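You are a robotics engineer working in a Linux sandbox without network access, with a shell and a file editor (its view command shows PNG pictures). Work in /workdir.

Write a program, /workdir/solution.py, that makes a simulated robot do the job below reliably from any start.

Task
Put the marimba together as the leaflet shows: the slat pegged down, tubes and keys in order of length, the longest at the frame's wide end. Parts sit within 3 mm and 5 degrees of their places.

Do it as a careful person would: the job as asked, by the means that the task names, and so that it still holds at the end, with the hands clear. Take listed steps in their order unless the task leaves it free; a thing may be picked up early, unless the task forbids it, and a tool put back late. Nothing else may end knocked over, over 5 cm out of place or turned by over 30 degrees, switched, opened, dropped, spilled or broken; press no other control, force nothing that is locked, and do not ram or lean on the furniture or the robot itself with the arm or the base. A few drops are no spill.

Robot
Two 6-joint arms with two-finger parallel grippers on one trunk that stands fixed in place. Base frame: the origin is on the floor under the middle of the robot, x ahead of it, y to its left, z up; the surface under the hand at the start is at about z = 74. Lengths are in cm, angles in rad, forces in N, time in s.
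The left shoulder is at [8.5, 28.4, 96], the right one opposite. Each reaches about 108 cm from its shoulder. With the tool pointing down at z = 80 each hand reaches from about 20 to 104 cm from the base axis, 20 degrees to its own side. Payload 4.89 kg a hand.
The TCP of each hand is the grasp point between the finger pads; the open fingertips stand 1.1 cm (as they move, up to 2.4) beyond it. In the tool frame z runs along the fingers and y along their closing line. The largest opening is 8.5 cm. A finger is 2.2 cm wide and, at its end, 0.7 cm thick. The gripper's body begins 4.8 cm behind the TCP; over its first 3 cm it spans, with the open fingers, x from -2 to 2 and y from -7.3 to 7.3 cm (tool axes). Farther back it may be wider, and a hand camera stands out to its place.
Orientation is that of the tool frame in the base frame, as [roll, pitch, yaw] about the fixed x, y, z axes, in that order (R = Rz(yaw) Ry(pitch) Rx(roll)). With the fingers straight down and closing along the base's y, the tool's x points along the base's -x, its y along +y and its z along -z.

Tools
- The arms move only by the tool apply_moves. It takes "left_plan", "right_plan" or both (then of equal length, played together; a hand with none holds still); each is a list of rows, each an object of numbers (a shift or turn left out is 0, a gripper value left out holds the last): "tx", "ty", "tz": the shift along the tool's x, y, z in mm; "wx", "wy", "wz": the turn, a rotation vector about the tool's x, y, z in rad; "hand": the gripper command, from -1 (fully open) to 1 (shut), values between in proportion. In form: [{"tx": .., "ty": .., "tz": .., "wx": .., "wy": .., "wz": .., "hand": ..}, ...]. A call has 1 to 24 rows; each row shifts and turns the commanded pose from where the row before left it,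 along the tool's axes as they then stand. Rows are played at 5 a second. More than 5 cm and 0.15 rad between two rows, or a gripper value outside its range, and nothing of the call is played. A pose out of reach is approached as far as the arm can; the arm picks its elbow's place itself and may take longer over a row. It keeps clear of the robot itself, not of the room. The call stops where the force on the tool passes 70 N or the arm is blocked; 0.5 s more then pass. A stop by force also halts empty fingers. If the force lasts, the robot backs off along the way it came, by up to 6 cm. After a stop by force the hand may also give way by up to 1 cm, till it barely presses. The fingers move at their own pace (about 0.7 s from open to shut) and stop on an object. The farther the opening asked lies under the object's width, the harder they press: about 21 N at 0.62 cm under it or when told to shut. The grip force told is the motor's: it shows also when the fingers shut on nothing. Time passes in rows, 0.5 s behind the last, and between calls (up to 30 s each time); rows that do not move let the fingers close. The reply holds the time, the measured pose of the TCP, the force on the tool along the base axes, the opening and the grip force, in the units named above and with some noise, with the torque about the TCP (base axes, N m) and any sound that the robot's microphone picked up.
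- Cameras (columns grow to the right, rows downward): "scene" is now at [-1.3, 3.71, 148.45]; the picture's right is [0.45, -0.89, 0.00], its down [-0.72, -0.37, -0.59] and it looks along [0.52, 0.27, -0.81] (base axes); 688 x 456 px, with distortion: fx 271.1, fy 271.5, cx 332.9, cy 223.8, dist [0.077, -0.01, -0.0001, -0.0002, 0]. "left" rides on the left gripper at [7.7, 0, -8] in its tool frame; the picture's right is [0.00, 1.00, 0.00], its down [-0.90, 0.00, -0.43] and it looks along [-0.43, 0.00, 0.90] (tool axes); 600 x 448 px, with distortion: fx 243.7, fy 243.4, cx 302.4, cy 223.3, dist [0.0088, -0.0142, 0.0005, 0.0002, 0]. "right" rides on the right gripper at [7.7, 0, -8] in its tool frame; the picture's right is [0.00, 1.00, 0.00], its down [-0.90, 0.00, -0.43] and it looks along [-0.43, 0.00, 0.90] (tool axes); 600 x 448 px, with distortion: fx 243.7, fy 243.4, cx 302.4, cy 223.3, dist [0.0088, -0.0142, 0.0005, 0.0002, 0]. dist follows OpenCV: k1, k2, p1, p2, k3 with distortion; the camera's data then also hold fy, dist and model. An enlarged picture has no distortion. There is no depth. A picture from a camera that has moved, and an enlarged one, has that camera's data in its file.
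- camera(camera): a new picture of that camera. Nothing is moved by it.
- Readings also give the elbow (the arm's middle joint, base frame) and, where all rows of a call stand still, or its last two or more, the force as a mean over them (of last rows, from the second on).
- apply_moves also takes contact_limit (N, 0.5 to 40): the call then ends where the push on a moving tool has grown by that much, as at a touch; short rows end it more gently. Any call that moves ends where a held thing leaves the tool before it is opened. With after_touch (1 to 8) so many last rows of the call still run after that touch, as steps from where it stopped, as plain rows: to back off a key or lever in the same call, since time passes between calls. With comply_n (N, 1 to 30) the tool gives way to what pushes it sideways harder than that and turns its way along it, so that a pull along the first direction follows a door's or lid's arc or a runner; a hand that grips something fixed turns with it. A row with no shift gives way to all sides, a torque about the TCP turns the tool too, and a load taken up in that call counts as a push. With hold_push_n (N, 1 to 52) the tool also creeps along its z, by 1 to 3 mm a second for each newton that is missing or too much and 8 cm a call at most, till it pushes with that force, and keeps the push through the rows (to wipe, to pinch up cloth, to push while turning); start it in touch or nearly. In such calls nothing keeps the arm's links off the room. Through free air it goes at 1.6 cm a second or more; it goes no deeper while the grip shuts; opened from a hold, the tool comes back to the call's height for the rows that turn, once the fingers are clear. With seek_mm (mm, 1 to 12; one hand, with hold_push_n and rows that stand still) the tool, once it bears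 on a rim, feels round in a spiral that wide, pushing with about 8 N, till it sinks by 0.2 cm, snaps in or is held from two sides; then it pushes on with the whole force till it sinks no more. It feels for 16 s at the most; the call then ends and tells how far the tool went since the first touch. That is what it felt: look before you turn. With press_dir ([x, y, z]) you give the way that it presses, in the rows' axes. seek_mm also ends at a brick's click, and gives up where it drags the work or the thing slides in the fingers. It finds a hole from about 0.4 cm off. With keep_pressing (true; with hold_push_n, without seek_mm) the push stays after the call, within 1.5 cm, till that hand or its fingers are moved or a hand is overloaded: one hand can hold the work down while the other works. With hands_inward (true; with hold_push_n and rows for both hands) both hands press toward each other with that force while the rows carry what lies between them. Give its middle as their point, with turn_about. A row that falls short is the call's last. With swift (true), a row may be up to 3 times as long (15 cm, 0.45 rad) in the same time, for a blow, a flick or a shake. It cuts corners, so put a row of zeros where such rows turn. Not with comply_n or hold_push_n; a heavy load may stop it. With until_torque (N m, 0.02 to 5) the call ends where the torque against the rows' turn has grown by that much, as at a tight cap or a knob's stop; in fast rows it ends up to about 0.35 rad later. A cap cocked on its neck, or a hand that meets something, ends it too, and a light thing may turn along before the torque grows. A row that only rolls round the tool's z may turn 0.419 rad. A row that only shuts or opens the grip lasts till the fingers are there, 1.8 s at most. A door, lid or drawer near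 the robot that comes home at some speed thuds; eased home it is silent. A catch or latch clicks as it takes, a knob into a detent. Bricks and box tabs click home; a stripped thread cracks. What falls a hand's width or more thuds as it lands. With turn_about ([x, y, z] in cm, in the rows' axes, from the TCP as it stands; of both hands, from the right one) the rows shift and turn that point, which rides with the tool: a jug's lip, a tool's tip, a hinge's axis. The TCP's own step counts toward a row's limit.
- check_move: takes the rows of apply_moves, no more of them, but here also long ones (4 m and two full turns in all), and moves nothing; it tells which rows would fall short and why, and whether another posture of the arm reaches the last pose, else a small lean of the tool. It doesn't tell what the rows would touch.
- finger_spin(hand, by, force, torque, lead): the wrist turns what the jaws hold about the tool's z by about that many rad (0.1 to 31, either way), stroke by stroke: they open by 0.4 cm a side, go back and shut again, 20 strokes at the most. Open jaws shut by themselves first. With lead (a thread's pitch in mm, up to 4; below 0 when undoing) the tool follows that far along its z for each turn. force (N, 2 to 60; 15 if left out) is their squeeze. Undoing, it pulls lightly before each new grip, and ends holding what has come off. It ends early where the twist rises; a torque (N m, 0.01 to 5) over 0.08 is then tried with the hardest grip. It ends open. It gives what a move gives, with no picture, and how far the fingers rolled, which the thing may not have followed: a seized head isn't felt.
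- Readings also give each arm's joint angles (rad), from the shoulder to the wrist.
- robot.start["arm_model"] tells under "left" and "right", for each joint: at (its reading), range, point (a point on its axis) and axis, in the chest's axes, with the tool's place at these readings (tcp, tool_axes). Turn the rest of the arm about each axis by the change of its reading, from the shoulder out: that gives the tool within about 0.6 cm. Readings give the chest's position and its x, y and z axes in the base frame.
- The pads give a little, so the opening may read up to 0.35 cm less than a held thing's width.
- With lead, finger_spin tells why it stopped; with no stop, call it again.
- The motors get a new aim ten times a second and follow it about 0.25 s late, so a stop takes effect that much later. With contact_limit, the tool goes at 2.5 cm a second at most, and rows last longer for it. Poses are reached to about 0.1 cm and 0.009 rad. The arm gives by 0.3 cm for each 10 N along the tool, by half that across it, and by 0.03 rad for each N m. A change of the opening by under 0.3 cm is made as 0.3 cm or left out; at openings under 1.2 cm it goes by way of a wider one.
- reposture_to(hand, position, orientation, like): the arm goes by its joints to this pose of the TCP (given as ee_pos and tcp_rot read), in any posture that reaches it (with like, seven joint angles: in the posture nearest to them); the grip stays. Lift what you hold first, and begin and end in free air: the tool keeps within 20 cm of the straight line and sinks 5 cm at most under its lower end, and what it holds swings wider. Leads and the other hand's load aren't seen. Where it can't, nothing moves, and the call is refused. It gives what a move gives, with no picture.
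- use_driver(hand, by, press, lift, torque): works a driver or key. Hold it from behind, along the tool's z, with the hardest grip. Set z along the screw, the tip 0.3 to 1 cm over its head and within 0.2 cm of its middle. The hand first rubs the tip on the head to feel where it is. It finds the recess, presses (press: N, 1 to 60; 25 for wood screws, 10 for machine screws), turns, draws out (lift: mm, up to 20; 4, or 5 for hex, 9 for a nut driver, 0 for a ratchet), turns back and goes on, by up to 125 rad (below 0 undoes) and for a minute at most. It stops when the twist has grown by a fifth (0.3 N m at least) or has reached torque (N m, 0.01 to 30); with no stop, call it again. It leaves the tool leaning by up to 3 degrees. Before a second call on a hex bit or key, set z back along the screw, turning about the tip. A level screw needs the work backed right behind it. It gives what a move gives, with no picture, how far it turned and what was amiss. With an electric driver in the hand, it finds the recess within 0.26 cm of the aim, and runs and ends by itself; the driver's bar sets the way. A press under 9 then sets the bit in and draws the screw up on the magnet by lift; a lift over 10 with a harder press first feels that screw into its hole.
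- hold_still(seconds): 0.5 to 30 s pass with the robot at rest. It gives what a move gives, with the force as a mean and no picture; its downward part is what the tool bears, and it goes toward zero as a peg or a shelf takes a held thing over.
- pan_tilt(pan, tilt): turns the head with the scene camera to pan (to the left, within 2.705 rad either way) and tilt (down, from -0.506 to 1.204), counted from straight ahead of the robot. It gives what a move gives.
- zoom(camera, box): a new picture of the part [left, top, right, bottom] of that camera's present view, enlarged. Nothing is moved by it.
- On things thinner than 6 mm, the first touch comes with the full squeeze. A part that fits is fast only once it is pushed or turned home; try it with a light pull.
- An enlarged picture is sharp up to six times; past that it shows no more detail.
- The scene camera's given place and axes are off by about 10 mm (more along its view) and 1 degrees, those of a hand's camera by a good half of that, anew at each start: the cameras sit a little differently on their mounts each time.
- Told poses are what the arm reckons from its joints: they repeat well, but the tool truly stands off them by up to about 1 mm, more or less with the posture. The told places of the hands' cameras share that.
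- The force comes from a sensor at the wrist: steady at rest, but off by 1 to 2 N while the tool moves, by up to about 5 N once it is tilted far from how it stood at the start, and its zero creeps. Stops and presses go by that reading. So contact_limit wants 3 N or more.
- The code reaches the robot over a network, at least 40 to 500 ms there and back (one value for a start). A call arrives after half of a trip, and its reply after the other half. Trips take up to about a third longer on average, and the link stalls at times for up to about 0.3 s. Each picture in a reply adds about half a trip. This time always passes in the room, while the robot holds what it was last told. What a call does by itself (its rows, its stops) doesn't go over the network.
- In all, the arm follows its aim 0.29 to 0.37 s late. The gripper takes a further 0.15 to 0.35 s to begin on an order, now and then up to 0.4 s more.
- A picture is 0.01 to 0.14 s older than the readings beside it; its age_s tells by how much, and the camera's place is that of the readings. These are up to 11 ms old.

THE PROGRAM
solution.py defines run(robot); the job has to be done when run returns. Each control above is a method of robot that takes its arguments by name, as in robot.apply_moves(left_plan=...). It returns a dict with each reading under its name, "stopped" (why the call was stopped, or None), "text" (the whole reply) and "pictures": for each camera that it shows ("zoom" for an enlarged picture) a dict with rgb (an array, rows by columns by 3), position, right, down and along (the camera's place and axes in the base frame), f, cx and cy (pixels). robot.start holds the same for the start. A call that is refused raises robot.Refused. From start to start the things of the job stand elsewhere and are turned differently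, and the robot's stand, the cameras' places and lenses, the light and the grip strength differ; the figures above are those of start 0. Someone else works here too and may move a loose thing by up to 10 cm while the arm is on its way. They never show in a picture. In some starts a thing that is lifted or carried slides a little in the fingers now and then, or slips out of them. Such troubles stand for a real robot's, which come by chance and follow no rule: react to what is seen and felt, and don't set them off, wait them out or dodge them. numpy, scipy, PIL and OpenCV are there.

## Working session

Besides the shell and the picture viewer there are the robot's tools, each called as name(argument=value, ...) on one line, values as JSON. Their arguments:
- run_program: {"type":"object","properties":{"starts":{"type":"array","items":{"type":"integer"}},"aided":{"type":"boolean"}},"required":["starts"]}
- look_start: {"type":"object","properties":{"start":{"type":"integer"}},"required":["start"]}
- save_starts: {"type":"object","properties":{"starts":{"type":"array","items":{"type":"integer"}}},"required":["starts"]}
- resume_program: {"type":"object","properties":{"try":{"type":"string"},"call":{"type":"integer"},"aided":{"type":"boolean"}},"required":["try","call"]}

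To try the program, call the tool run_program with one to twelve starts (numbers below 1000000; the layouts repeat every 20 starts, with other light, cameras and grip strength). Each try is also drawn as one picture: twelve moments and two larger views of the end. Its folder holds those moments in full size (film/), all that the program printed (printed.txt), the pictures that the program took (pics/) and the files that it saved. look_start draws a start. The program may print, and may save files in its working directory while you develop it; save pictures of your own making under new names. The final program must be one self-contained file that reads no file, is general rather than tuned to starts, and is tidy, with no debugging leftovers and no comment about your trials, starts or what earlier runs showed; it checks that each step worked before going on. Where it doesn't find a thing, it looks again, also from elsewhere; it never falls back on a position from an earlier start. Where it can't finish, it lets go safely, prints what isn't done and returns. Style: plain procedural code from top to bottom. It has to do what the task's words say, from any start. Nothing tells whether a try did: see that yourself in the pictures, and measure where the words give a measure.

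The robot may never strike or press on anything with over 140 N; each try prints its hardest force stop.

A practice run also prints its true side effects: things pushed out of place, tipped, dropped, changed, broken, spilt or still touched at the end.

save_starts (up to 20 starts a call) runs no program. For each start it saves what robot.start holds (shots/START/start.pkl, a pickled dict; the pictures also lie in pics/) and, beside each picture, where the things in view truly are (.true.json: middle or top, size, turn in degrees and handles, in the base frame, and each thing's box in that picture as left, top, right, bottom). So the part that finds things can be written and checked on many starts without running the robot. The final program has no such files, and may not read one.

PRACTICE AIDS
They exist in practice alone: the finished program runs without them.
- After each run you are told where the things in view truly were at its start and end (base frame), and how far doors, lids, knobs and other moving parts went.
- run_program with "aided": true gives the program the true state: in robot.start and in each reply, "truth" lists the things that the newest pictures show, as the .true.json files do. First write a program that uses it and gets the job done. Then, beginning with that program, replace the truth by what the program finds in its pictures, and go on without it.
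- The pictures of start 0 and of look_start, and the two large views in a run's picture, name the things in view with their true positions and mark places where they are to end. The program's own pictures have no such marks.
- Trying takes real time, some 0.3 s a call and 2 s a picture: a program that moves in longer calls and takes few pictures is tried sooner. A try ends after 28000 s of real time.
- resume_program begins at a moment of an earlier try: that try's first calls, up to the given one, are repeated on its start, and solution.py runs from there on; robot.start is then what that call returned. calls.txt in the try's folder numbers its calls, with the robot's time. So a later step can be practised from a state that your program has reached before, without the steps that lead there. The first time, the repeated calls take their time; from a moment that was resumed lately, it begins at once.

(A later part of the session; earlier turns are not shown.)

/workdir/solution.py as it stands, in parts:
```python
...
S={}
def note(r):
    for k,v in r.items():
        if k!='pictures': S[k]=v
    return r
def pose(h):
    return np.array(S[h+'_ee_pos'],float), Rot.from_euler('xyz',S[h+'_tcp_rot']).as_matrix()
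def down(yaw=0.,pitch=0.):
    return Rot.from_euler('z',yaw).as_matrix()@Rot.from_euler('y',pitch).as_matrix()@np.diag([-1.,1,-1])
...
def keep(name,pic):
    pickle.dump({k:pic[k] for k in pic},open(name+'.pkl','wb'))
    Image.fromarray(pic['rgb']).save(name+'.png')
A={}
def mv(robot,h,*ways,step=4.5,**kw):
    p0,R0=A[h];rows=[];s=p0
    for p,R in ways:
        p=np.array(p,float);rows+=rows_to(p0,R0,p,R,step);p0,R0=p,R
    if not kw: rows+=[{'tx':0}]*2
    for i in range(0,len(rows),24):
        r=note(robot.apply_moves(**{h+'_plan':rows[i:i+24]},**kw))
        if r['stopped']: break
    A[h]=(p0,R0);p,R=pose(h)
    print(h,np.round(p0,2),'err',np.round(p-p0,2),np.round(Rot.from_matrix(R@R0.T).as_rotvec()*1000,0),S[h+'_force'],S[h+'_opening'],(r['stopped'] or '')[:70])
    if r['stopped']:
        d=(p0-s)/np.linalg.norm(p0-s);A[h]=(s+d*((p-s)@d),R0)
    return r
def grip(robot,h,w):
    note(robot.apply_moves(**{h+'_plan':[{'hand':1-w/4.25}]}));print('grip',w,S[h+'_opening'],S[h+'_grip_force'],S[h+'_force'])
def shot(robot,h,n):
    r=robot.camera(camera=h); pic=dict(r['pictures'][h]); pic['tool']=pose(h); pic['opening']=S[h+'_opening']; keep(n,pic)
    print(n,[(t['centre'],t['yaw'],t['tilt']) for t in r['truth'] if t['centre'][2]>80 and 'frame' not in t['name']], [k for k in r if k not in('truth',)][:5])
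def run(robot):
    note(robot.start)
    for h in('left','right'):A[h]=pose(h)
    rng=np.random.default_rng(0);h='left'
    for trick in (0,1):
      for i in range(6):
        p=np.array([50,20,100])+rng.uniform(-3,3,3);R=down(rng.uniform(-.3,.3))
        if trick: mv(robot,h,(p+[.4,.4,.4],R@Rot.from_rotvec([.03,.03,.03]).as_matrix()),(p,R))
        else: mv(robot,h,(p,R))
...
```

run_program(starts=[2], aided=true)

```text
start 2: the program ran to its end; ended at 160 s after 72 calls; force stops 1, the hardest at 75 N; side effects: none; picture: runs/005_start2/film.png
truly, at the start (base frame, cm): marimba frame middle [62.1, 16.3, 81.7], turned -83.0 degrees; tube slat middle [44.7, 15.5, 74.4], turned -94.0 degrees; slat peg middle [55.2, -17.0, 76.1], turned 151.0 degrees; slat peg middle [48.2, -30.6, 76.1], turned 95.0 degrees; longest bamboo tube middle [44.5, -12.9, 79.8], turned -62.0 degrees; longest marimba key middle [65.6, 53.0, 74.5], turned 0.0 degrees; second longest bamboo tube middle [44.6, 57.9, 79.3], turned 4.0 degrees; second longest marimba key middle [52.7, 57.3, 74.5], turned -178.0 degrees; third longest bamboo tube middle [52.3, -9.6, 78.9], turned -44.0 degrees; third longest marimba key middle [81.6, 51.4, 74.5], turned -84.0 degrees; middle bamboo tube middle [41.5, 40.6, 78.4], turned -99.0 degrees; middle marimba key middle [66.8, -20.7, 74.5], turned 5.0 degrees; third shortest bamboo tube middle [42.5, -31.3, 78.0], turned 155.0 degrees; third shortest marimba key middle [60.2, 51.1, 74.5], turned -3.0 degrees; second shortest bamboo tube middle [42.1, 47.4, 77.5], turned -157.0 degrees; second shortest marimba key middle [72.5, -14.8, 74.5], turned -2.0 degrees
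truly, at the end (base frame, cm): marimba frame middle [41.9, 54.2, 80.4], turned 34.0 degrees; tube slat middle [44.9, 15.5, 74.4], turned -94.0 degrees; slat peg middle [55.2, -17.0, 76.1], turned 151.0 degrees; slat peg middle [64.3, -2.0, 76.1], turned 65.0 degrees; longest bamboo tube middle [44.5, -12.9, 79.8], turned -62.0 degrees; longest marimba key middle [65.6, 52.8, 74.5], turned 2.0 degrees; second longest bamboo tube middle [44.6, 57.9, 79.4], turned 4.0 degrees; second longest marimba key middle [52.7, 57.3, 74.5], turned -178.0 degrees; third longest bamboo tube middle [52.3, -9.6, 78.9], turned -44.0 degrees; third longest marimba key middle [81.6, 51.4, 74.5], turned -84.0 degrees; middle bamboo tube middle [45.8, 43.2, 75.6], turned -77.0 degrees; middle marimba key middle [66.8, -20.7, 74.5], turned 5.0 degrees; third shortest bamboo tube middle [42.5, -31.3, 78.0], turned 155.0 degrees; third shortest marimba key middle [60.2, 51.1, 74.5], turned -3.0 degrees; second shortest bamboo tube middle [40.7, 48.2, 77.6], turned 170.0 degrees; second shortest marimba key middle [72.5, -14.8, 74.5], turned -2.0 degrees
```

```bash
cd /workdir; d=$(ls -d runs/* | tail -1); echo $d; cut -c1-260 $d/printed.txt | grep -v -E '^(left_|right_|chest|time)' ; cd $d; python3 -c "
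from PIL import Image
im=Image.new('RGB',(1200,1344))
for i,k in enumerate('s2 s3 p2 t2 k2 k4'.split()): im.paste(Image.open(k+'.png'),((i%2)*600,(i//2)*448))
im.save('/workdir/pics/a.jpg',quality=90)"
```

```text
runs/005_start2
left [50.82 18.62 97.25] err [-0.04  0.02  0.  ] [ 2. -1.  3.] [0.2, -0.1, 0.2] 8.5 
left [ 51.88  22.48 100.64] err [ 0.    0.04 -0.01] [-1. -2. -0.] [-0.2, 0.0, -0.5] 8.5 
left [ 50.26  22.61 101.9 ] err [-0.03  0.05 -0.06] [-2. -2. -1.] [0.2, 0.3, -0.5] 8.5 
left [ 52.14  17.2  101.38] err [-0.03 -0.02 -0.05] [ 0. -2.  1.] [-0.3, 0.1, -0.1] 8.5 
left [52.18 20.25 98.8 ] err [-0.08 -0.01 -0.05] [-2. -2. -2.] [0.3, 0.4, -0.3] 8.5 
left [ 47.17  17.75 101.02] err [-0.03 -0.02 -0.03] [ 1. -3.  0.] [0.1, 0.3, 0.0] 8.5 
left [ 50.69  19.3  102.98] err [-0.03  0.02  0.02] [-2. -5.  1.] [0.3, 0.4, -0.2] 8.5 
left [ 51.11  20.9  101.13] err [-0.03 -0.    0.03] [-4. -1.  0.] [-0.4, 0.0, -0.1] 8.5 
left [ 47.81  21.33 100.15] err [-0.08 -0.01 -0.  ] [-3.  2.  0.] [0.1, -0.1, -0.2] 8.5 
left [ 49.92  22.34 102.6 ] err [-0.01 -0.02 -0.  ] [-2.  0. -2.] [-0.2, 0.0, -0.6] 8.5 
left [ 50.43  18.93 100.57] err [-0.05  0.01 -0.04] [-4. -2. -2.] [0.3, 0.5, -0.4] 8.5 
left [49.35 22.34 98.36] err [-0.08  0.02 -0.01] [-5. -3. -0.] [-0.1, 0.3, -0.6] 8.5 
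left [44.67 15.42 95.  ] err [-0.01  0.04 -0.04] [-2. -5.  4.] [-0.4, 0.6, -0.2] 8.5 
grip 5.8 5.85 0.1 [-0.3, 0.5, -0.3]
left [44.67 15.42 82.  ] err [-0.06  0.02 -0.05] [-2. -5.  4.] [0.4, 0.0, 0.0] 5.85 
s0 [] ['stopped', 'text', 'taken', 'pictures']
left [44.67 15.42 76.4 ] err [-0.01  0.03 -0.06] [-2. -5.  4.] [0.4, 0.2, -0.2] 5.85 
grip 0 4.21 23.5 [0.6, 0.2, 0.1]
left [44.67 15.42 95.  ] err [-0.09  0.04 -7.23] [ 2. -1.  4.] [-0.2, 0.4, -0.3] 2.77 stopped in row 5 (left hand): the held thing left the tool; the comman
s1 [] ['stopped', 'text', 'taken', 'pictures']
left [62.11 16.19 87.6 ] err [-0.1   0.05 -0.04] [5. 0. 5.] [0.3, 0.4, 0.0] 0.0 
s2 [] ['stopped', 'text', 'taken', 'pictures']
left [62.11 16.19 86.5 ] err [-0.1   0.06 -0.08] [5. 0. 5.] [0.0, 0.0, -0.1] 0.0 
grip 5.5 4.72 0.0 [0.6, 0.1, -0.6]
left [ 60.4   30.09 100.  ] err [-0.15  0.03 -0.16] [7. 1. 5.] [0.1, 0.1, -4.6] 4.72 
s3 [] ['stopped', 'text', 'taken', 'pictures']
left [ 45.  50. 102.] err [-0.28 -0.04 -0.1 ] [ 4. -2.  6.] [0.3, -0.1, -3.6] 4.72 
right [ 48.2 -30.6  97. ] err [-0.05 -0.02  0.06] [-1.  4.  0.] [0.1, -0.1, 0.3] 8.5 
grip 3 3.0 0.0 [0.0, -0.1, 0.4]
right [ 48.2 -30.6  82. ] err [-0.05 -0.02  0.04] [ 0. -0. -1.] [-0.1, 0.0, 0.2] 3.0 
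p0 [] ['stopped', 'text', 'taken', 'pictures']
right [ 48.2 -30.6  79.2] err [-0.04  0.01  0.04] [ 0. -0. -1.] [-0.4, 0.5, 0.6] 3.0 
grip 0 1.6 23.9 [0.0, 0.3, 0.7]
right [ 48.2 -30.6  97. ] err [-0.02 -0.02  0.06] [ 0. -0. -1.] [-0.3, -0.1, 0.0] 1.6 
p1 [([48.2, -30.6, 93.9], 95.0, 1)] ['stopped', 'text', 'taken', 'pictures']
right [64.36 -2.07 91.2 ] err [-0.1  -0.02  0.05] [-0.  2.  1.] [0.2, 0.1, 0.5] 1.6 
p2 [([64.2, -2.0, 88.1], 58.0, 1)] ['stopped', 'text', 'taken', 'pictures']
right [64.36 -2.07 87.7 ] err [-0.03  0.04  0.11] [-2.  1.  1.] [0.0, 0.3, 0.7] 1.6 
p3 [([64.3, -2.0, 84.7], 58.0, 1)] ['stopped', 'text', 'taken', 'pictures']
None time_s: 96.1
right joints allow a turn about the tool's z of: [4.189, -1.745]
head pan, tilt: [0.216, 0.894] [64.29, -2.12, 79.87] [-0.3, -0.1, 0.4]
grip 3 2.96 0.1 [-0.5, 0.0, 0.2]
right [64.36 -2.07 97.  ] err [ 0.03  0.05 -0.04] [-2.  1.  1.] [-0.1, -0.1, 0.0] 2.96 
p4 [] ['stopped', 'text', 'taken', 'pictures']
right [ 50. -30. 102.] err [ 0.1   0.01 -0.12] [-1.  2.  2.] [-0.3, 0.3, 0.1] 2.96 
left [ 44.6  57.9 100. ] err [-0.25  0.05 -0.15] [ 6. -0.  6.] [0.1, 0.2, -4.1] 4.72 
grip 5 4.72 0.0 [0.2, 0.2, -4.2]
left [44.6 57.9 89. ] err [-0.34  0.07 -0.02] [ 5. -0.  5.] [-0.4, 0.8, -0.4] 5.03 
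t0 [] ['stopped', 'text', 'taken', 'pictures']
left [44.6 57.9 85.9] err [-0.13  0.14  1.68] [53. 22.  8.] [-2.9, -5.6, 41.1] 5.42 
grip 0 0.0 15.6 [0.5, -0.9, 8.5]
left [ 44.6  57.9 103. ] err [ 0.16 -0.59  1.05] [38. 26.  6.] [0.2, 0.1, -0.2] 2.22 
t1 [] ['stopped', 'text', 'taken', 'pictures']
left [60.94 25.72 97.9 ] err [ 0.29 -0.24 -0.63] [42. 25. 10.] [0.1, 0.0, 0.1] 2.22 
t2 [] ['stopped', 'text', 'taken', 'pictures']
left [60.94 25.72 88.2 ] err [ 0.03  0.17 -0.57] [42. 25. 10.] [-0.1, 0.1, 0.2] 2.22 
t3 [] ['stopped', 'text', 'taken', 'pictures']
grip 4.5 4.56 0.0 [-0.2, 0.1, 0.0]
left [ 60.94  25.72 100.  ] err [ 0.35 -0.31 -0.59] [42. 25. 10.] [-0.4, -0.3, -0.2] 4.56 
t4 [] ['stopped', 'text', 'taken', 'pictures']
left [65.59 53.   82.  ] err [-0.26  0.42  0.39] [37. 22. 11.] [-0.2, 0.4, 0.1] 4.56 
k0 [] ['stopped', 'text', 'taken', 'pictures']
left [65.59 53.   76.55] err [-0.44  0.67  0.4 ] [37. 22. 11.] [-0.2, 0.0, 0.2] 4.56 
grip 0 3.0 24.3 [-0.6, 0.4, 0.6]
left [65.59 53.   97.  ] err [-0.14  0.14 -7.54] [38. 20. 10.] [-0.8, 0.0, -0.2] 0.0 stopped in row 5 (left hand): the held thing left the tool; the comman
k1 [] ['stopped', 'text', 'taken', 'pictures']
left [60.35 30.48 92.45] err [ 0.11 -0.02 -0.75] [39. 19.  7.] [-0.6, 0.2, 0.1] 0.0 
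k2 [] ['stopped', 'text', 'taken', 'pictures']
left [60.35 30.48 89.9 ] err [ 0.09  0.06 -0.69] [40. 19.  7.] [-0.1, 0.4, 0.6] 0.0 
k3 [] ['stopped', 'text', 'taken', 'pictures']
grip 4 4.02 0.0 [-0.5, 0.4, 0.1]
left [ 60.35  30.48 100.  ] err [ 0.27 -0.28 -0.72] [40. 19.  7.] [-0.1, 0.3, -0.2] 4.02 
k4 [] ['stopped', 'text', 'taken', 'pictures']
                                                                                                                                                                                                                                                                    
```

View /workdir/pics/a.jpg

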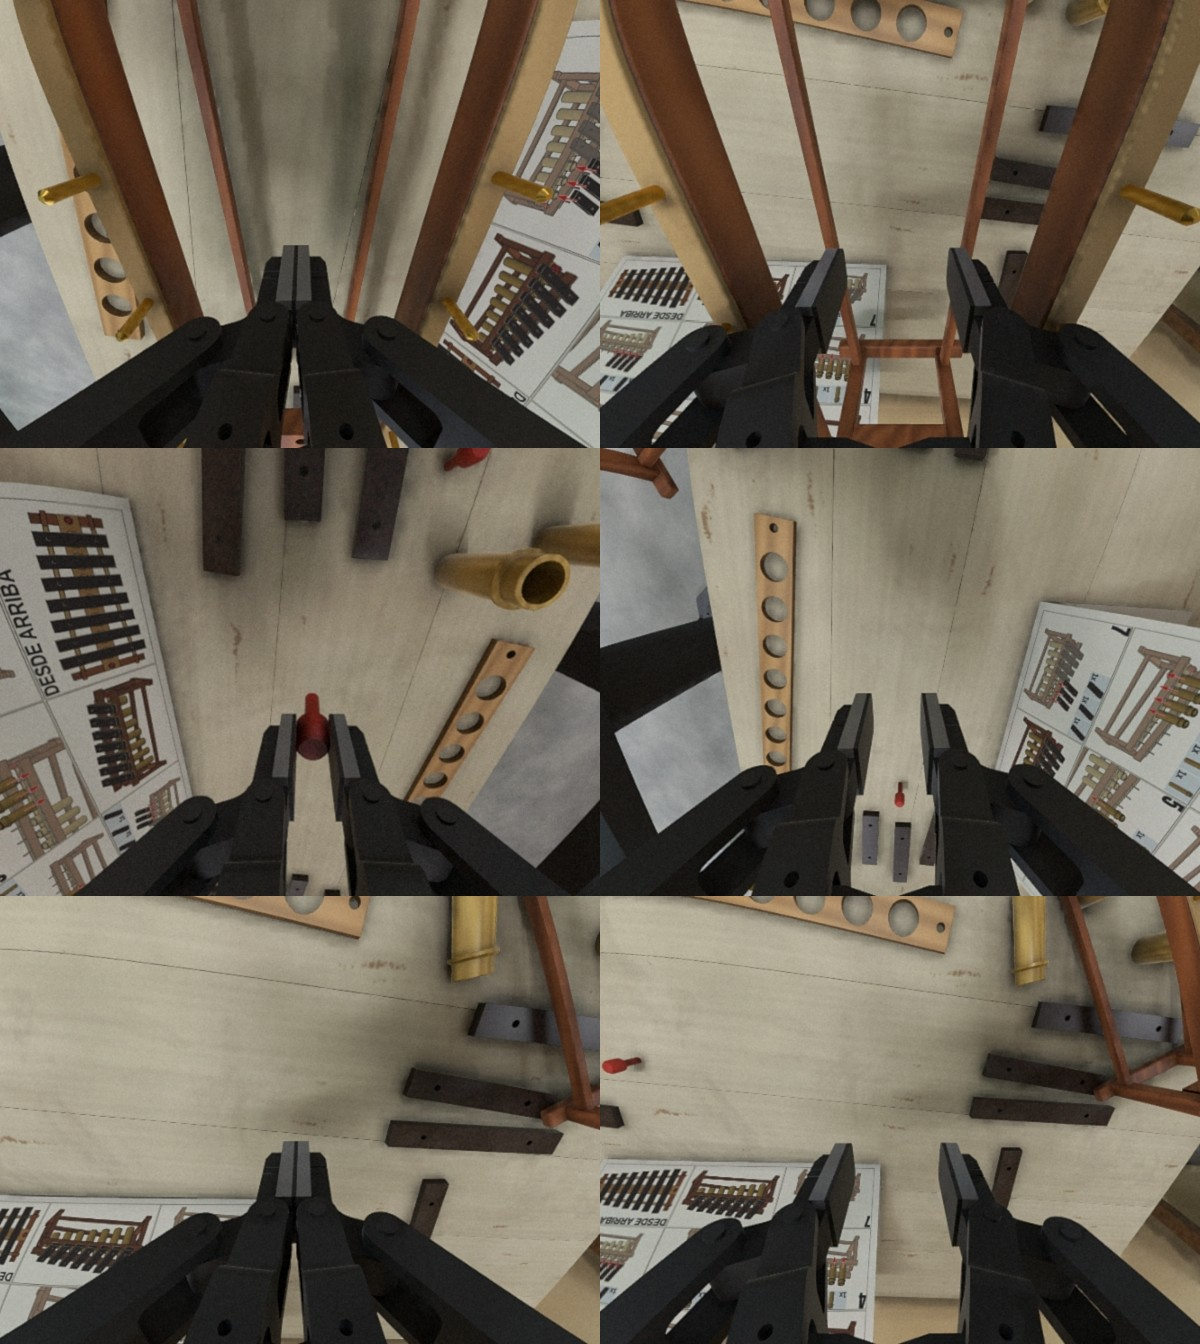

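View /workdir/runs/005_start2/film.png

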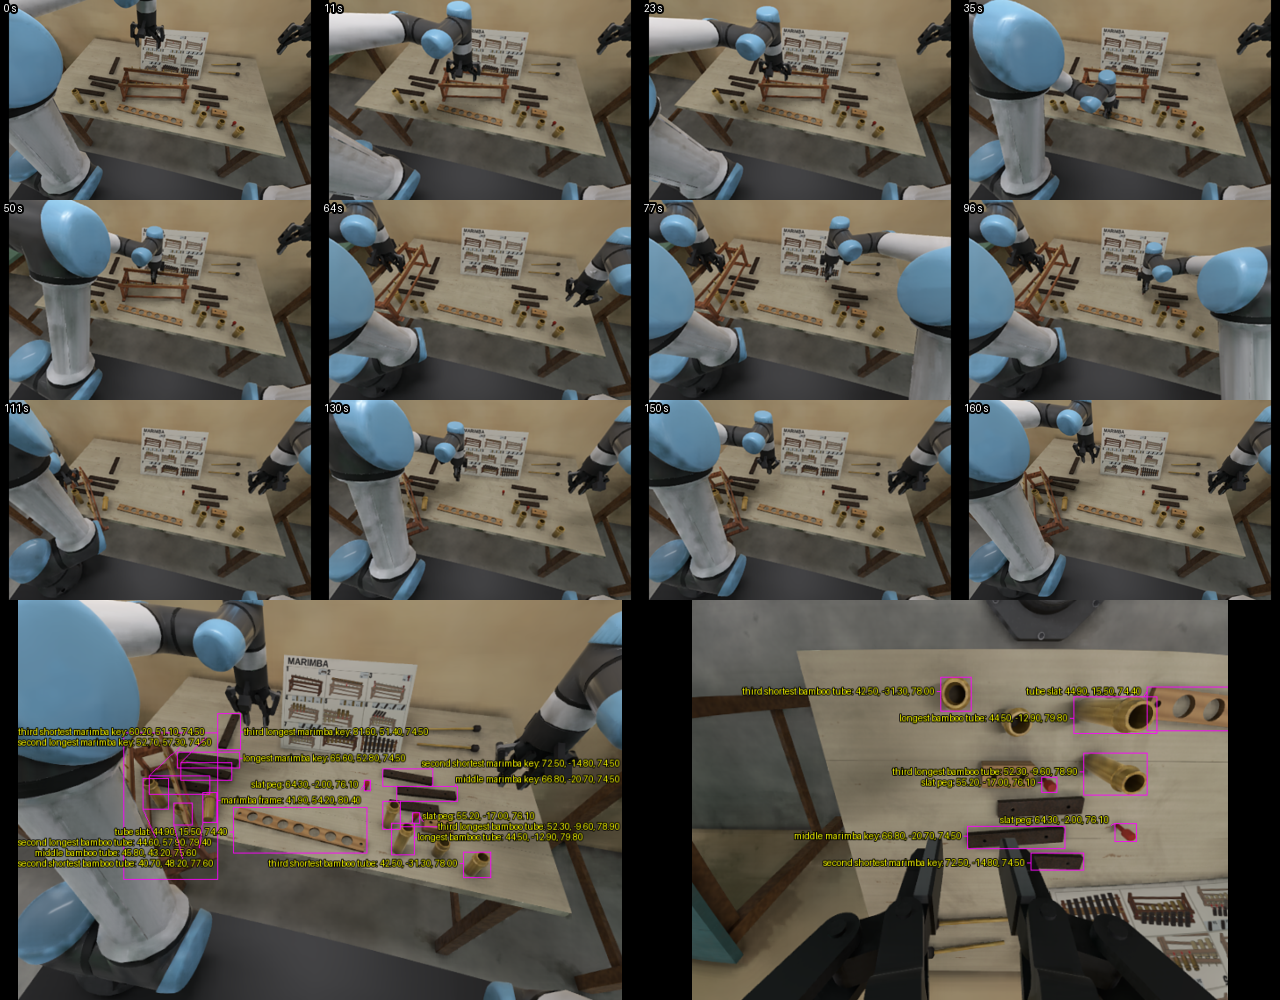

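```bash
cd /workdir
python3 - <<'E'
s=open('solution.py').read()
s=s[:s.index('def run(robot)')]+'''
def pick(robot,h,name,c,R,z,w,tag,off=0,top=97):
    c=np.array(c[:2],float)
    for k in range(4):
        g=c+off*R[:2,0]
        mv(robot,h,([*g,max(top,A[h][0][2])],R));grip(robot,h,w);mv(robot,h,([*g,z+5],R));shot(robot,h,tag+'0');mv(robot,h,([*g,z],R),step=1.5);grip(robot,h,0)
        r=mv(robot,h,([*g,top],R),step=3);shot(robot,h,tag+'1')
        if not r['stopped']: return
        t=min([t for t in robot.camera(camera=h)['truth'] if t['name']==name],key=lambda t:np.linalg.norm(t['centre'][:2]-c));print(t)
        if t['tilt']>10: break
        c=np.array(t['centre'][:2])
    raise RuntimeError('no grip')
def run(robot):
    try: job(robot)
    except RuntimeError as e: print(e)
    print(' '*3000)
def job(robot):
    note(robot.start)
    for h in('left','right'):A[h]=pose(h)
    h='left';up=lambda c,z:[c[0],c[1],z]
    pick(robot,h,'tube slat',[44.67,15.42],down(-1.6422),76.4,5.8,'s',2.4)
    fy=-1.4483;f=np.array([62.11,16.19,0]);R=down(fy);U=np.array([np.cos(fy),np.sin(fy),0]);c=f-2.4*U
    mv(robot,h,(up(c,97),R),(up(c,87.6),R),step=3);shot(robot,h,'s2')
    mv(robot,h,(up(c,86.5),R),step=.15,contact_limit=4);grip(robot,h,5.2);mv(robot,h,(up(c,100),R),(up(f-14*U,100),down(fy+np.pi/2)));shot(robot,h,'s3')
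    mv(robot,h,([45,50,102],down()))
    h='right'
    pick(robot,h,'slat peg',[48.2,-30.6],down(np.pi*.75),79.2,3,'p')
    c=f+18.4*U;R=down(fy+np.pi)
    mv(robot,h,(up(c,97),R),(up(c,91.2),R),step=3);shot(robot,h,'p2')
    r=mv(robot,h,(up(c,87.7),R),step=.2,contact_limit=4);shot(robot,h,'p3')
    if r['stopped']:
        r=note(robot.apply_moves(right_plan=[{'tx':0}]*4,hold_push_n=12,seek_mm=3));print(r['stopped'],r['text'],S['right_ee_pos'],S['right_force']);print(pose(h)[0]);A[h]=pose(h)
    grip(robot,h,3);mv(robot,h,(up(c,97),R));shot(robot,h,'p4');mv(robot,h,([50,-30,102],down()))
    h='left'
    pick(robot,h,'second longest bamboo tube',[44.6,57.9],down(.9),85.9,5,'t',0,103)
    c=f-9.6*U;R=down(fy)
    mv(robot,h,(up(c,103),R),(up(c,85.4+11.9+.6),R),step=3);shot(robot,h,'t2')
    r=mv(robot,h,(up(c,88.2),R),step=.45,contact_limit=4);shot(robot,h,'t3')
    if pose(h)[0][2]>92:
        r=note(robot.apply_moves(left_plan=[{'tx':0}]*4,hold_push_n=6,seek_mm=4));print(r['stopped'],r['text'],S['left_ee_pos'],S['left_force']);print(pose(h)[0]);A[h]=pose(h)
        c=pose(h)[0];r=mv(robot,h,(up(c,88.2),R),step=.45,contact_limit=4)
    grip(robot,h,4.2);mv(robot,h,(up(c,100),R));shot(robot,h,'t4')
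    pick(robot,h,'longest marimba key',[65.59,53.0],down(1.5619-np.pi),76.55,4.5,'k')
    c=f-14.4*U;R=down(fy+np.pi/2)
    mv(robot,h,(up(c,97),R),(up(c,89.4+2.55+.5),R),step=3);shot(robot,h,'k2')
    r=mv(robot,h,(up(c,89.9),R),step=.15,contact_limit=4);shot(robot,h,'k3');grip(robot,h,4);mv(robot,h,(up(c,100),R));shot(robot,h,'k4')
'''
open('solution.py','w').write(s)
E
```

```text
(no output)
```

run_program(starts=[2], aided=true)

```text
start 2: the program ran to its end; ended at 130 s after 62 calls; force stops 0; side effects: none; picture: runs/006_start2/film.png
truly, at the start (base frame, cm): marimba frame middle [62.1, 16.3, 81.7], turned -83.0 degrees; tube slat middle [44.7, 15.5, 74.4], turned -94.0 degrees; slat peg middle [55.2, -17.0, 76.1], turned 151.0 degrees; slat peg middle [48.2, -30.6, 76.1], turned 95.0 degrees; longest bamboo tube middle [44.5, -12.9, 79.8], turned -62.0 degrees; longest marimba key middle [65.6, 53.0, 74.5], turned 0.0 degrees; second longest bamboo tube middle [44.6, 57.9, 79.3], turned 4.0 degrees; second longest marimba key middle [52.7, 57.3, 74.5], turned -178.0 degrees; third longest bamboo tube middle [52.3, -9.6, 78.9], turned -44.0 degrees; third longest marimba key middle [81.6, 51.4, 74.5], turned -84.0 degrees; middle bamboo tube middle [41.5, 40.6, 78.4], turned -99.0 degrees; middle marimba key middle [66.8, -20.7, 74.5], turned 5.0 degrees; third shortest bamboo tube middle [42.5, -31.3, 78.0], turned 155.0 degrees; third shortest marimba key middle [60.2, 51.1, 74.5], turned -3.0 degrees; second shortest bamboo tube middle [42.1, 47.4, 77.5], turned -157.0 degrees; second shortest marimba key middle [72.5, -14.8, 74.5], turned -2.0 degrees
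truly, at the end (base frame, cm): marimba frame middle [62.1, 16.3, 81.7], turned -83.0 degrees; tube slat middle [62.1, 16.2, 84.9], turned -83.0 degrees; slat peg middle [55.2, -17.0, 76.1], turned 151.0 degrees; slat peg middle [64.3, -2.0, 84.9], turned 59.0 degrees; longest bamboo tube middle [44.5, -12.9, 79.8], turned -62.0 degrees; longest marimba key middle [60.5, 30.5, 88.2], turned 97.0 degrees; second longest bamboo tube middle [60.9, 25.8, 81.8], turned -130.0 degrees; second longest marimba key middle [52.7, 57.3, 74.5], turned -178.0 degrees; third longest bamboo tube middle [52.3, -9.6, 78.9], turned -44.0 degrees; third longest marimba key middle [81.6, 51.4, 74.5], turned -84.0 degrees; middle bamboo tube middle [41.5, 40.6, 78.4], turned -99.0 degrees; middle marimba key middle [66.8, -20.7, 74.5], turned 5.0 degrees; third shortest bamboo tube middle [42.5, -31.3, 78.0], turned 155.0 degrees; third shortest marimba key middle [60.2, 51.1, 74.5], turned -3.0 degrees; second shortest bamboo tube middle [42.1, 47.4, 77.5], turned -157.0 degrees; second shortest marimba key middle [72.5, -14.8, 74.5], turned -2.0 degrees
```

```bash
cd /workdir; d=$(ls -d runs/* | tail -1); echo $d; cut -c1-300 $d/printed.txt | sed "s/\['stopped', 'text.*//" | grep -v -E '^(left_|right_|chest|time)' ; cd $d; python3 -c "
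from PIL import Image
im=Image.new('RGB',(1200,1344))
for i,k in enumerate('s2 s3 p2 t2 k2 k4'.split()): im.paste(Image.open(k+'.png'),((i%2)*600,(i//2)*448))
im.save('/workdir/pics/a.jpg',quality=90)"
```

```text
runs/006_start2
left [ 44.84  17.81 109.79] err [-0.01 -0.04 -0.01] [-2. -5. -2.] [0.4, 0.1, -0.3] 8.5 
grip 5.8 5.85 0.1 [0.5, 0.1, -0.1]
left [44.84 17.81 81.4 ] err [ 0.05 -0.03 -0.04] [-2. -0. -1.] [0.0, 0.1, -0.1] 5.85 
s0 [] 
left [44.84 17.81 76.4 ] err [ 0.05 -0.02 -0.03] [-2. -1. -1.] [0.0, 0.0, 0.0] 5.85 
grip 0 4.21 24.2 [0.1, 0.3, 0.1]
left [44.84 17.81 97.  ] err [-0.01 -0.03 -0.07] [-2. -1. -1.] [0.0, -0.2, -0.7] 4.21 
s1 [([44.7, 15.5, 95.0], -94.0, 0)] 
left [61.82 18.57 87.6 ] err [ 0.03 -0.06 -0.06] [-4.  0. -0.] [0.0, 0.1, -0.3] 4.21 
s2 [([62.2, 16.2, 85.6], -83.0, 0)] 
left [61.82 18.57 86.5 ] err [ 0.06 -0.04  0.38] [-2. -2. -0.] [-0.2, 0.1, 0.0] 4.21 stopped in row 8 (left hand): the force on the tool changed by as much
grip 5.2 5.23 0.0 [-0.1, 0.4, -0.1]
left [ 60.4   30.09 100.  ] err [ 0.   -0.02 -0.03] [ 2. -2.  0.] [-0.1, -0.2, 0.0] 5.23 
s3 [([62.2, 16.2, 84.9], -83.0, 0)] 
left [ 45.  50. 102.] err [ 0.01 -0.03 -0.11] [ 2. -0. -4.] [0.0, -0.1, -0.3] 5.23 
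right [ 48.2  -30.6  115.41] err [-0.02  0.02 -0.05] [-4. -2. -4.] [0.3, 0.3, 0.1] 8.5 
grip 3 3.0 0.0 [0.3, 0.4, 0.2]
right [ 48.2 -30.6  84.2] err [-0.01  0.    0.01] [-4. -2. -2.] [-0.2, -0.1, 0.6] 3.0 
p0 [([62.2, 16.2, 84.9], -83.0, 0)] 
right [ 48.2 -30.6  79.2] err [-0.01 -0.02 -0.01] [-4. -2. -2.] [-0.2, 0.1, 0.3] 3.0 
grip 0 1.6 23.5 [0.0, 0.2, 0.5]
right [ 48.2 -30.6  97. ] err [-0.06 -0.01  0.04] [-4. -2. -2.] [-0.1, 0.0, 0.0] 1.6 
p1 [([62.2, 16.2, 84.9], -83.0, 0), ([48.1, -30.6, 93.9], 95.0, 1)] 
right [64.36 -2.07 91.2 ] err [-0.06 -0.01 -0.05] [-2.  1. -2.] [-0.3, 0.5, 0.6] 1.6 
p2 [([62.2, 16.2, 84.9], -83.0, 0), ([64.3, -2.0, 88.1], 58.0, 1)] 
right [64.36 -2.07 87.7 ] err [-0.06 -0.02  2.87] [-2.  1. -2.] [0.0, 0.1, 1.3] 1.6 stopped in row 6 (right hand): the force on the tool changed by as muc
p3 [([62.2, 16.2, 84.9], -83.0, 0), ([64.3, -2.0, 87.5], 58.0, 1)] 
stopped in row 4 (right hand): it sank and bears again, or is held from two sides; the commanded pose is now the measured one time_s: 61.5
right joints allow a turn about the tool's z of: [4.189, -1.745]
the right tool went since the first touch: [0.05, -0.06, -2.77]
head pan, tilt: [0.216, 0.894]
stopped in row 4 (right hand): it sank and bears again, or is held from two sides; the commanded pose is now the measured one [64.35, -2.13, 87.81] [-0.2, -0.2, 1.6]
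[64.35 -2.13 87.81]
grip 3 2.96 0.0 [0.0, 0.1, 0.6]
right [64.36 -2.07 97.  ] err [ 0.02 -0.06 -0.05] [ 0. -1. -2.] [0.1, 0.3, 0.1] 2.96 
p4 [([62.1, 16.2, 84.9], -83.0, 0), ([64.3, -2.1, 84.9], 59.0, 0)] 
right [ 50. -30. 102.] err [-0.01 -0.03 -0.11] [-1. -4. -1.] [-0.3, -0.1, 0.1] 2.96 
left [ 44.6  57.9 103. ] err [ 0.04 -0.01 -0.12] [ 3.  0. -2.] [0.1, -0.2, -0.3] 5.23 
grip 5 4.95 0.0 [0.0, -0.2, -0.4]
left [44.6 57.9 90.9] err [ 0.02  0.03 -0.09] [ 3.  0. -2.] [-0.3, 0.4, -0.1] 4.95 
t0 [([62.1, 16.2, 84.9], -83.0, 0), ([64.3, -2.1, 84.9], 59.0, 0)] 
left [44.6 57.9 85.9] err [ 0.    0.03 -0.09] [ 3.  0. -2.] [-0.1, -0.1, -0.3] 4.95 
grip 0 2.96 24.2 [-0.2, 0.3, -0.1]
left [ 44.6  57.9 103. ] err [ 0.03 -0.02 -0.12] [ 3.  0. -2.] [0.1, 0.3, -0.4] 2.96 
t1 [([62.1, 16.2, 84.9], -83.0, 0), ([64.3, -2.1, 84.9], 59.0, 0), ([44.6, 57.9, 96.4], 4.0, 0)] 
left [60.94 25.72 97.9 ] err [ 0.03 -0.07 -0.13] [ 2.  1. -0.] [-0.2, 0.3, -0.2] 2.96 
t2 [([62.1, 16.2, 84.9], -83.0, 0), ([64.3, -2.1, 84.9], 59.0, 0), ([60.9, 25.9, 91.3], -131.0, 0)] 
left [60.94 25.72 88.2 ] err [-0.03 -0.08  0.11] [ 2.  1. -0.] [0.2, 0.1, 0.6] 2.96 stopped in row 22 (left hand): the force on the tool changed by as muc
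t3 [([62.1, 16.2, 84.9], -83.0, 0), ([64.3, -2.0, 84.9], 59.0, 0), ([60.9, 25.8, 81.9], -130.0, 0)] 
grip 4.2 4.21 0.1 [-0.1, 0.2, 0.3]
left [ 60.94  25.72 100.  ] err [-0.05 -0.07  0.02] [ 2.  1. -0.] [-0.4, -0.3, -0.3] 4.21 
t4 [([62.1, 16.2, 84.9], -83.0, 0), ([64.3, -2.0, 84.9], 59.0, 0), ([60.9, 25.8, 81.8], -130.0, 0)] 
left [ 65.59  53.   100.  ] err [ 0.05 -0.01  0.01] [ 4. -1. -7.] [-0.1, 0.3, -0.4] 4.17 
grip 4.5 4.49 0.1 [-0.2, 0.4, -0.2]
left [65.59 53.   81.55] err [ 0.02 -0.03  0.01] [ 4. -1. -7.] [-0.2, 0.0, -0.2] 4.49 
k0 [([62.1, 16.2, 84.9], -83.0, 0), ([64.3, -2.0, 84.9], 59.0, 0), ([60.9, 25.8, 81.8], -130.0, 0)] 
left [65.59 53.   76.55] err [ 0.01 -0.02  0.04] [ 4. -1. -7.] [-0.6, -0.2, -0.1] 4.49 
grip 0 3.0 23.4 [-1.0, -0.2, 0.2]
left [65.59 53.   97.  ] err [ 0.   -0.07  0.02] [ 4. -1. -7.] [-0.2, 0.3, -1.0] 3.0 
k1 [([62.1, 16.2, 84.9], -83.0, 0), ([64.3, -2.0, 84.9], 59.0, 0), ([65.6, 52.9, 94.9], -1.0, 0), ([60.9, 25.8, 81.8], -130.0, 0)] 
left [60.35 30.48 92.45] err [-0.05 -0.05 -0.05] [1. 0. 0.] [0.1, 0.1, -1.4] 3.0 
k2 [([62.1, 16.2, 84.9], -83.0, 0), ([64.3, -2.0, 84.9], 59.0, 0), ([60.4, 30.5, 90.4], 97.0, 0), ([60.9, 25.8, 81.8], -130.0, 0)] 
left [60.35 30.48 89.9 ] err [-0.01 -0.05  0.41] [0. 2. 0.] [-0.1, 0.0, 1.1] 3.0 stopped in row 17 (left hand): the force on the tool changed by as muc
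k3 [([62.1, 16.2, 84.9], -83.0, 0), ([64.3, -2.0, 84.9], 59.0, 0), ([60.5, 30.5, 88.3], 97.0, 0), ([60.9, 25.8, 81.8], -130.0, 0)] 
grip 4 4.06 0.0 [-0.4, 0.1, 0.3]
left [ 60.35  30.48 100.  ] err [-0.03 -0.04 -0.04] [0. 2. 0.] [0.0, 0.4, -0.2] 4.06 
k4 [([62.1, 16.2, 84.9], -83.0, 0), ([64.3, -2.0, 84.9], 59.0, 0), ([60.5, 30.5, 88.2], 97.0, 0), ([60.9, 25.8, 81.8], -130.0, 0)] 
                                                                                                                                                                                                                                                                                                            
```

View /workdir/pics/a.jpg

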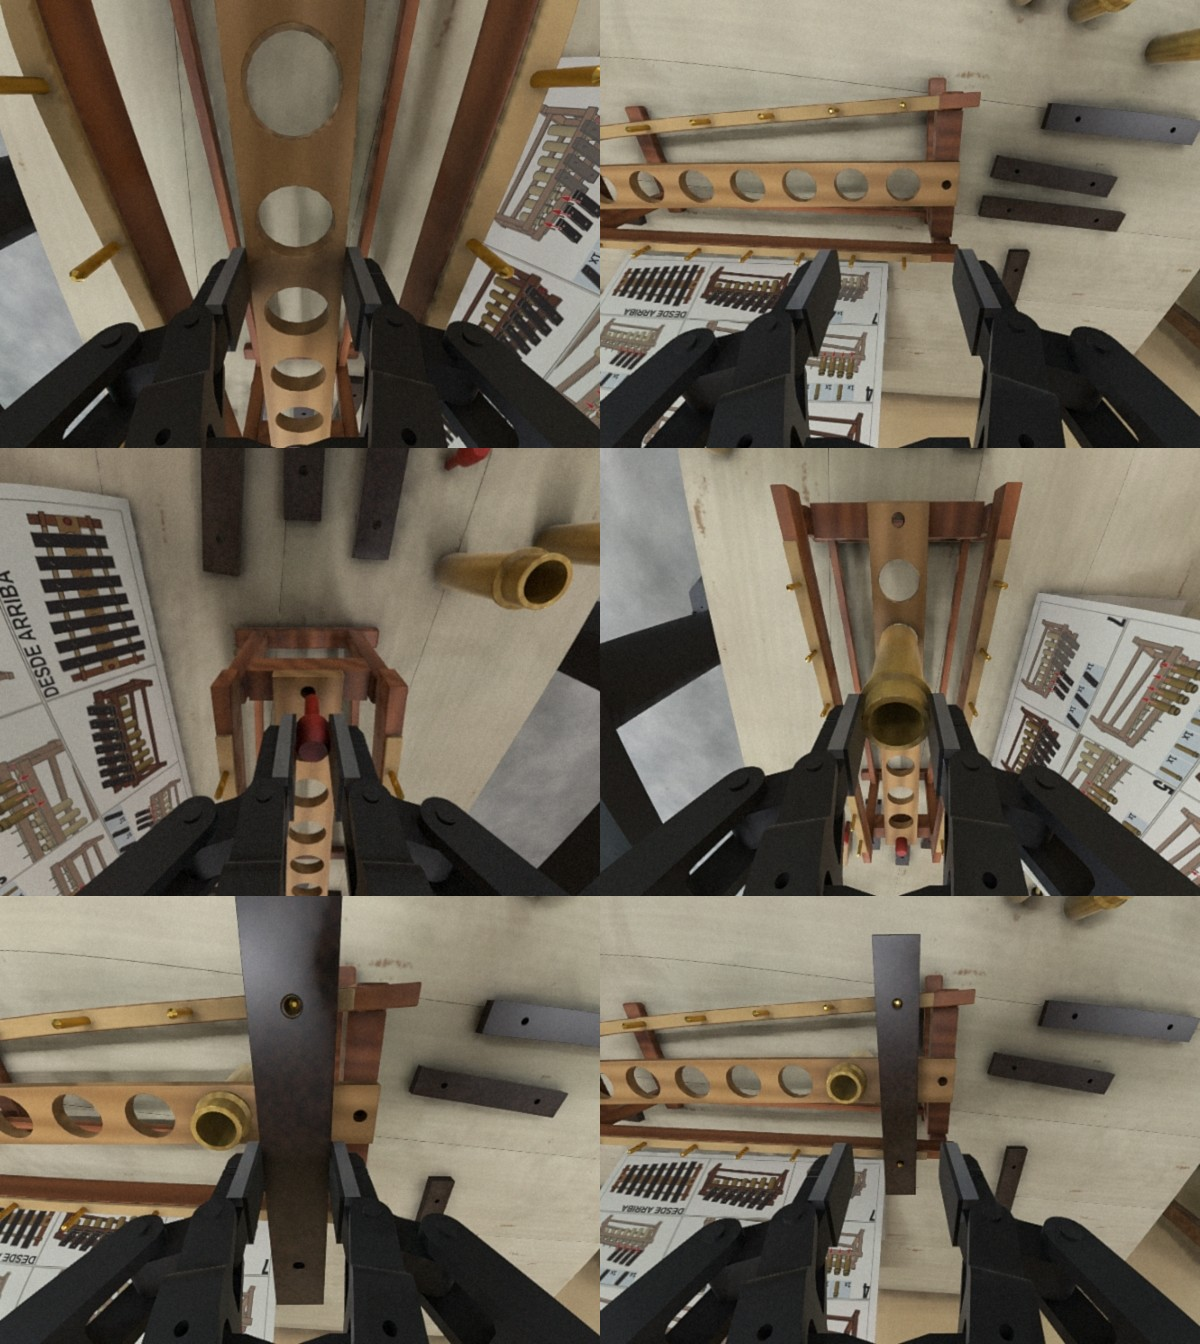

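```bash
cd /workdir; python3 - <<'E'
s=open('solution.py').read()
s=s[:s.index('def pick(robot')]
s=s.replace("    print(h,np.round(p0,2),'err'","    if r['stopped']: print(h,np.round(p0,2),'err'").replace("[:70])","[:170],S['time_s'],[l for l in r['text'].split('\\n') if 'sound' in l or 'hear' in l])")
s=s.replace("    print(n,[(t['centre']","    if 0: print(n,[(t['centre']").replace(";print('grip',w,S[h+'_opening'],S[h+'_grip_force'],S[h+'_force'])","")
s=s.replace("d=(p0-s)/np.linalg.norm(p0-s);A[h]=(s+d*((p-s)@d),R0)","A[h]=(p,R)")
s+='''
def near(name,c): 
    return min([t for t in S['truth'] if t['name']==name],key=lambda t:np.linalg.norm(np.array(t['centre'][:2])-c[:2]))
def rel(h,name,tag):
    p,R=pose(h);t=near(name,p);print('   ',tag,np.round(R.T@(t['centre']-p),1),round(t['yaw']-np.degrees(S[h+'_tcp_rot'][2]))%360,t['tilt'],S[h+'_opening'],S[h+'_grip_force'],S['time_s'])
def run(robot):
    note(robot.start)
    for h in('left','right'):A[h]=pose(h)
    T0=S['truth'];f=np.array(T0[0]['centre']);sl=np.array(T0[1]['centre']);up=lambda c,z:[c[0],c[1],z]
    park={'left':[38,62,108],'right':[38,-45,108]}
    known={i:np.array(t['centre']) for i,t in enumerate(T0)}
    def moved(tag):
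        for i,t in enumerate(T0):
            if any(q['name']==t['name'] for q in S['truth']):
                q=near(t['name'],known[i])
                if np.linalg.norm(q['centre']-known[i])>.35: print('MOVED',tag,t['name'],known[i],q['centre'],t['yaw'],q['yaw'],q['tilt'],S['time_s'],S['left_ee_pos'],S['right_ee_pos']);known[i]=np.array(q['centre'])
    mv(robot,'right',(park['right'],down()))
    for h,s in(('left',1),('right',-1)):
        m=(f+sl)/2
        for k,(dx,dy,z,yaw) in enumerate([(0,0,106,0),(0,-4,100,1.1),(0,4,100,-1.1),(-4,0,95,0)]):
            mv(robot,h,([m[0]+dx,m[1]+dy-(5 if s<0 else 0),z],down(yaw)));shot(robot,h,'c%s%d'%(h,k));moved('cal')
        for k,(dx,dy) in enumerate([(-12,26),(12,28),(12,46),(-12,46)]):
            mv(robot,h,([f[0]+dx,f[1]+s*dy,105],down()));shot(robot,h,'u%s%d'%(h,k));moved('survey')
        mv(robot,h,(park[h],down()))
    pickle.dump(S['truth'],open('truth.pkl','wb'))
    keep('scene',robot.camera(camera='scene')['pictures']['scene'])
    last=None
    for i in sorted(range(1,13),key=lambda i:(i!=1 and T0[i]['centre'][1]<f[1])):
        name=T0[i]['name'];h='left' if known[i][1]>f[1] or i==1 else 'right'
        if last and last!=h: mv(robot,last,(park[last],down()))
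        last=h;print(name)
        for attempt in range(3):
            t=near(name,known[i]);c=np.array(t['centre']);top=t['foot_top_z'][1];y=np.radians(t['yaw']);wrap=lambda a:(a+np.pi/2)%np.pi-np.pi/2
            if t['tilt']>10: print('   tilted',t);shot(robot,h,'lying%d'%i);break
            if i==1:R=down(wrap(y));g=c+2.4*R[:,0];z=76.4;w=5.8
            elif 'key' in name:R=down(wrap(y+np.pi/2));g=c;z=76.55;w=4.6
            else:
                O=np.array([q['centre'][:2] for q in S['truth'] if 'bamboo' in q['name'] and q['name']!=name]+[f[:2]+[a,b] for a in(-6,0,6) for b in(-19,19)])
                def clear(a):
                    R=down(a);P=c[:2]+np.array([[0,3],[0,-3],[0,5],[0,-5]]+([[7.7,0],[5,0]] if 'peg' in name else []))@R[:2,:2].T
                    return min(np.linalg.norm(P[:,None]-O,axis=2).min(),8)-.1*abs(a)
                R=down(max(np.arange(-1.6,1.61,.2),key=clear));g=c;z=top+(1.0 if 'peg' in name else 1.2);w=3 if 'peg' in name else 4.6
            ok=True
            for zz in (101,z+9,z+3.5):
                mv(robot,h,(up(g,zz),R));moved('approach %.0f'%(zz-z))
                if np.linalg.norm(known[i]-c)>.35: ok=False;mv(robot,h,(up(g,101),R));break
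                if zz==101: grip(robot,h,w)
            if not ok: continue
            shot(robot,h,'pre%d'%i)
            mv(robot,h,(up(g,z),R),step=1.5);moved('down');grip(robot,h,0);rel(h,name,'grip')
            r=mv(robot,h,(up(g,104),R),step=3);rel(h,name,'lift')
            if not r['stopped']: r=mv(robot,h,(up(f+[-4,0 if h=='left' else -12,0],104),R));rel(h,name,'carry')
            if not r['stopped']: shot(robot,h,'held%d'%i);r=mv(robot,h,(up(g,104),R));rel(h,name,'back')
            if r['stopped']:
                note(robot.hold_still(seconds=1));moved('slip');mv(robot,h,(up(pose(h)[0],101),R));continue
            mv(robot,h,(up(g,z+1),R));mv(robot,h,(up(g,z+.1),R),step=.3,contact_limit=4);grip(robot,h,w);mv(robot,h,(up(g,101),R));moved('put');break
    print(' '*3000)
'''
open('solution.py','w').write(s)
E
```

```text
(no output)
```

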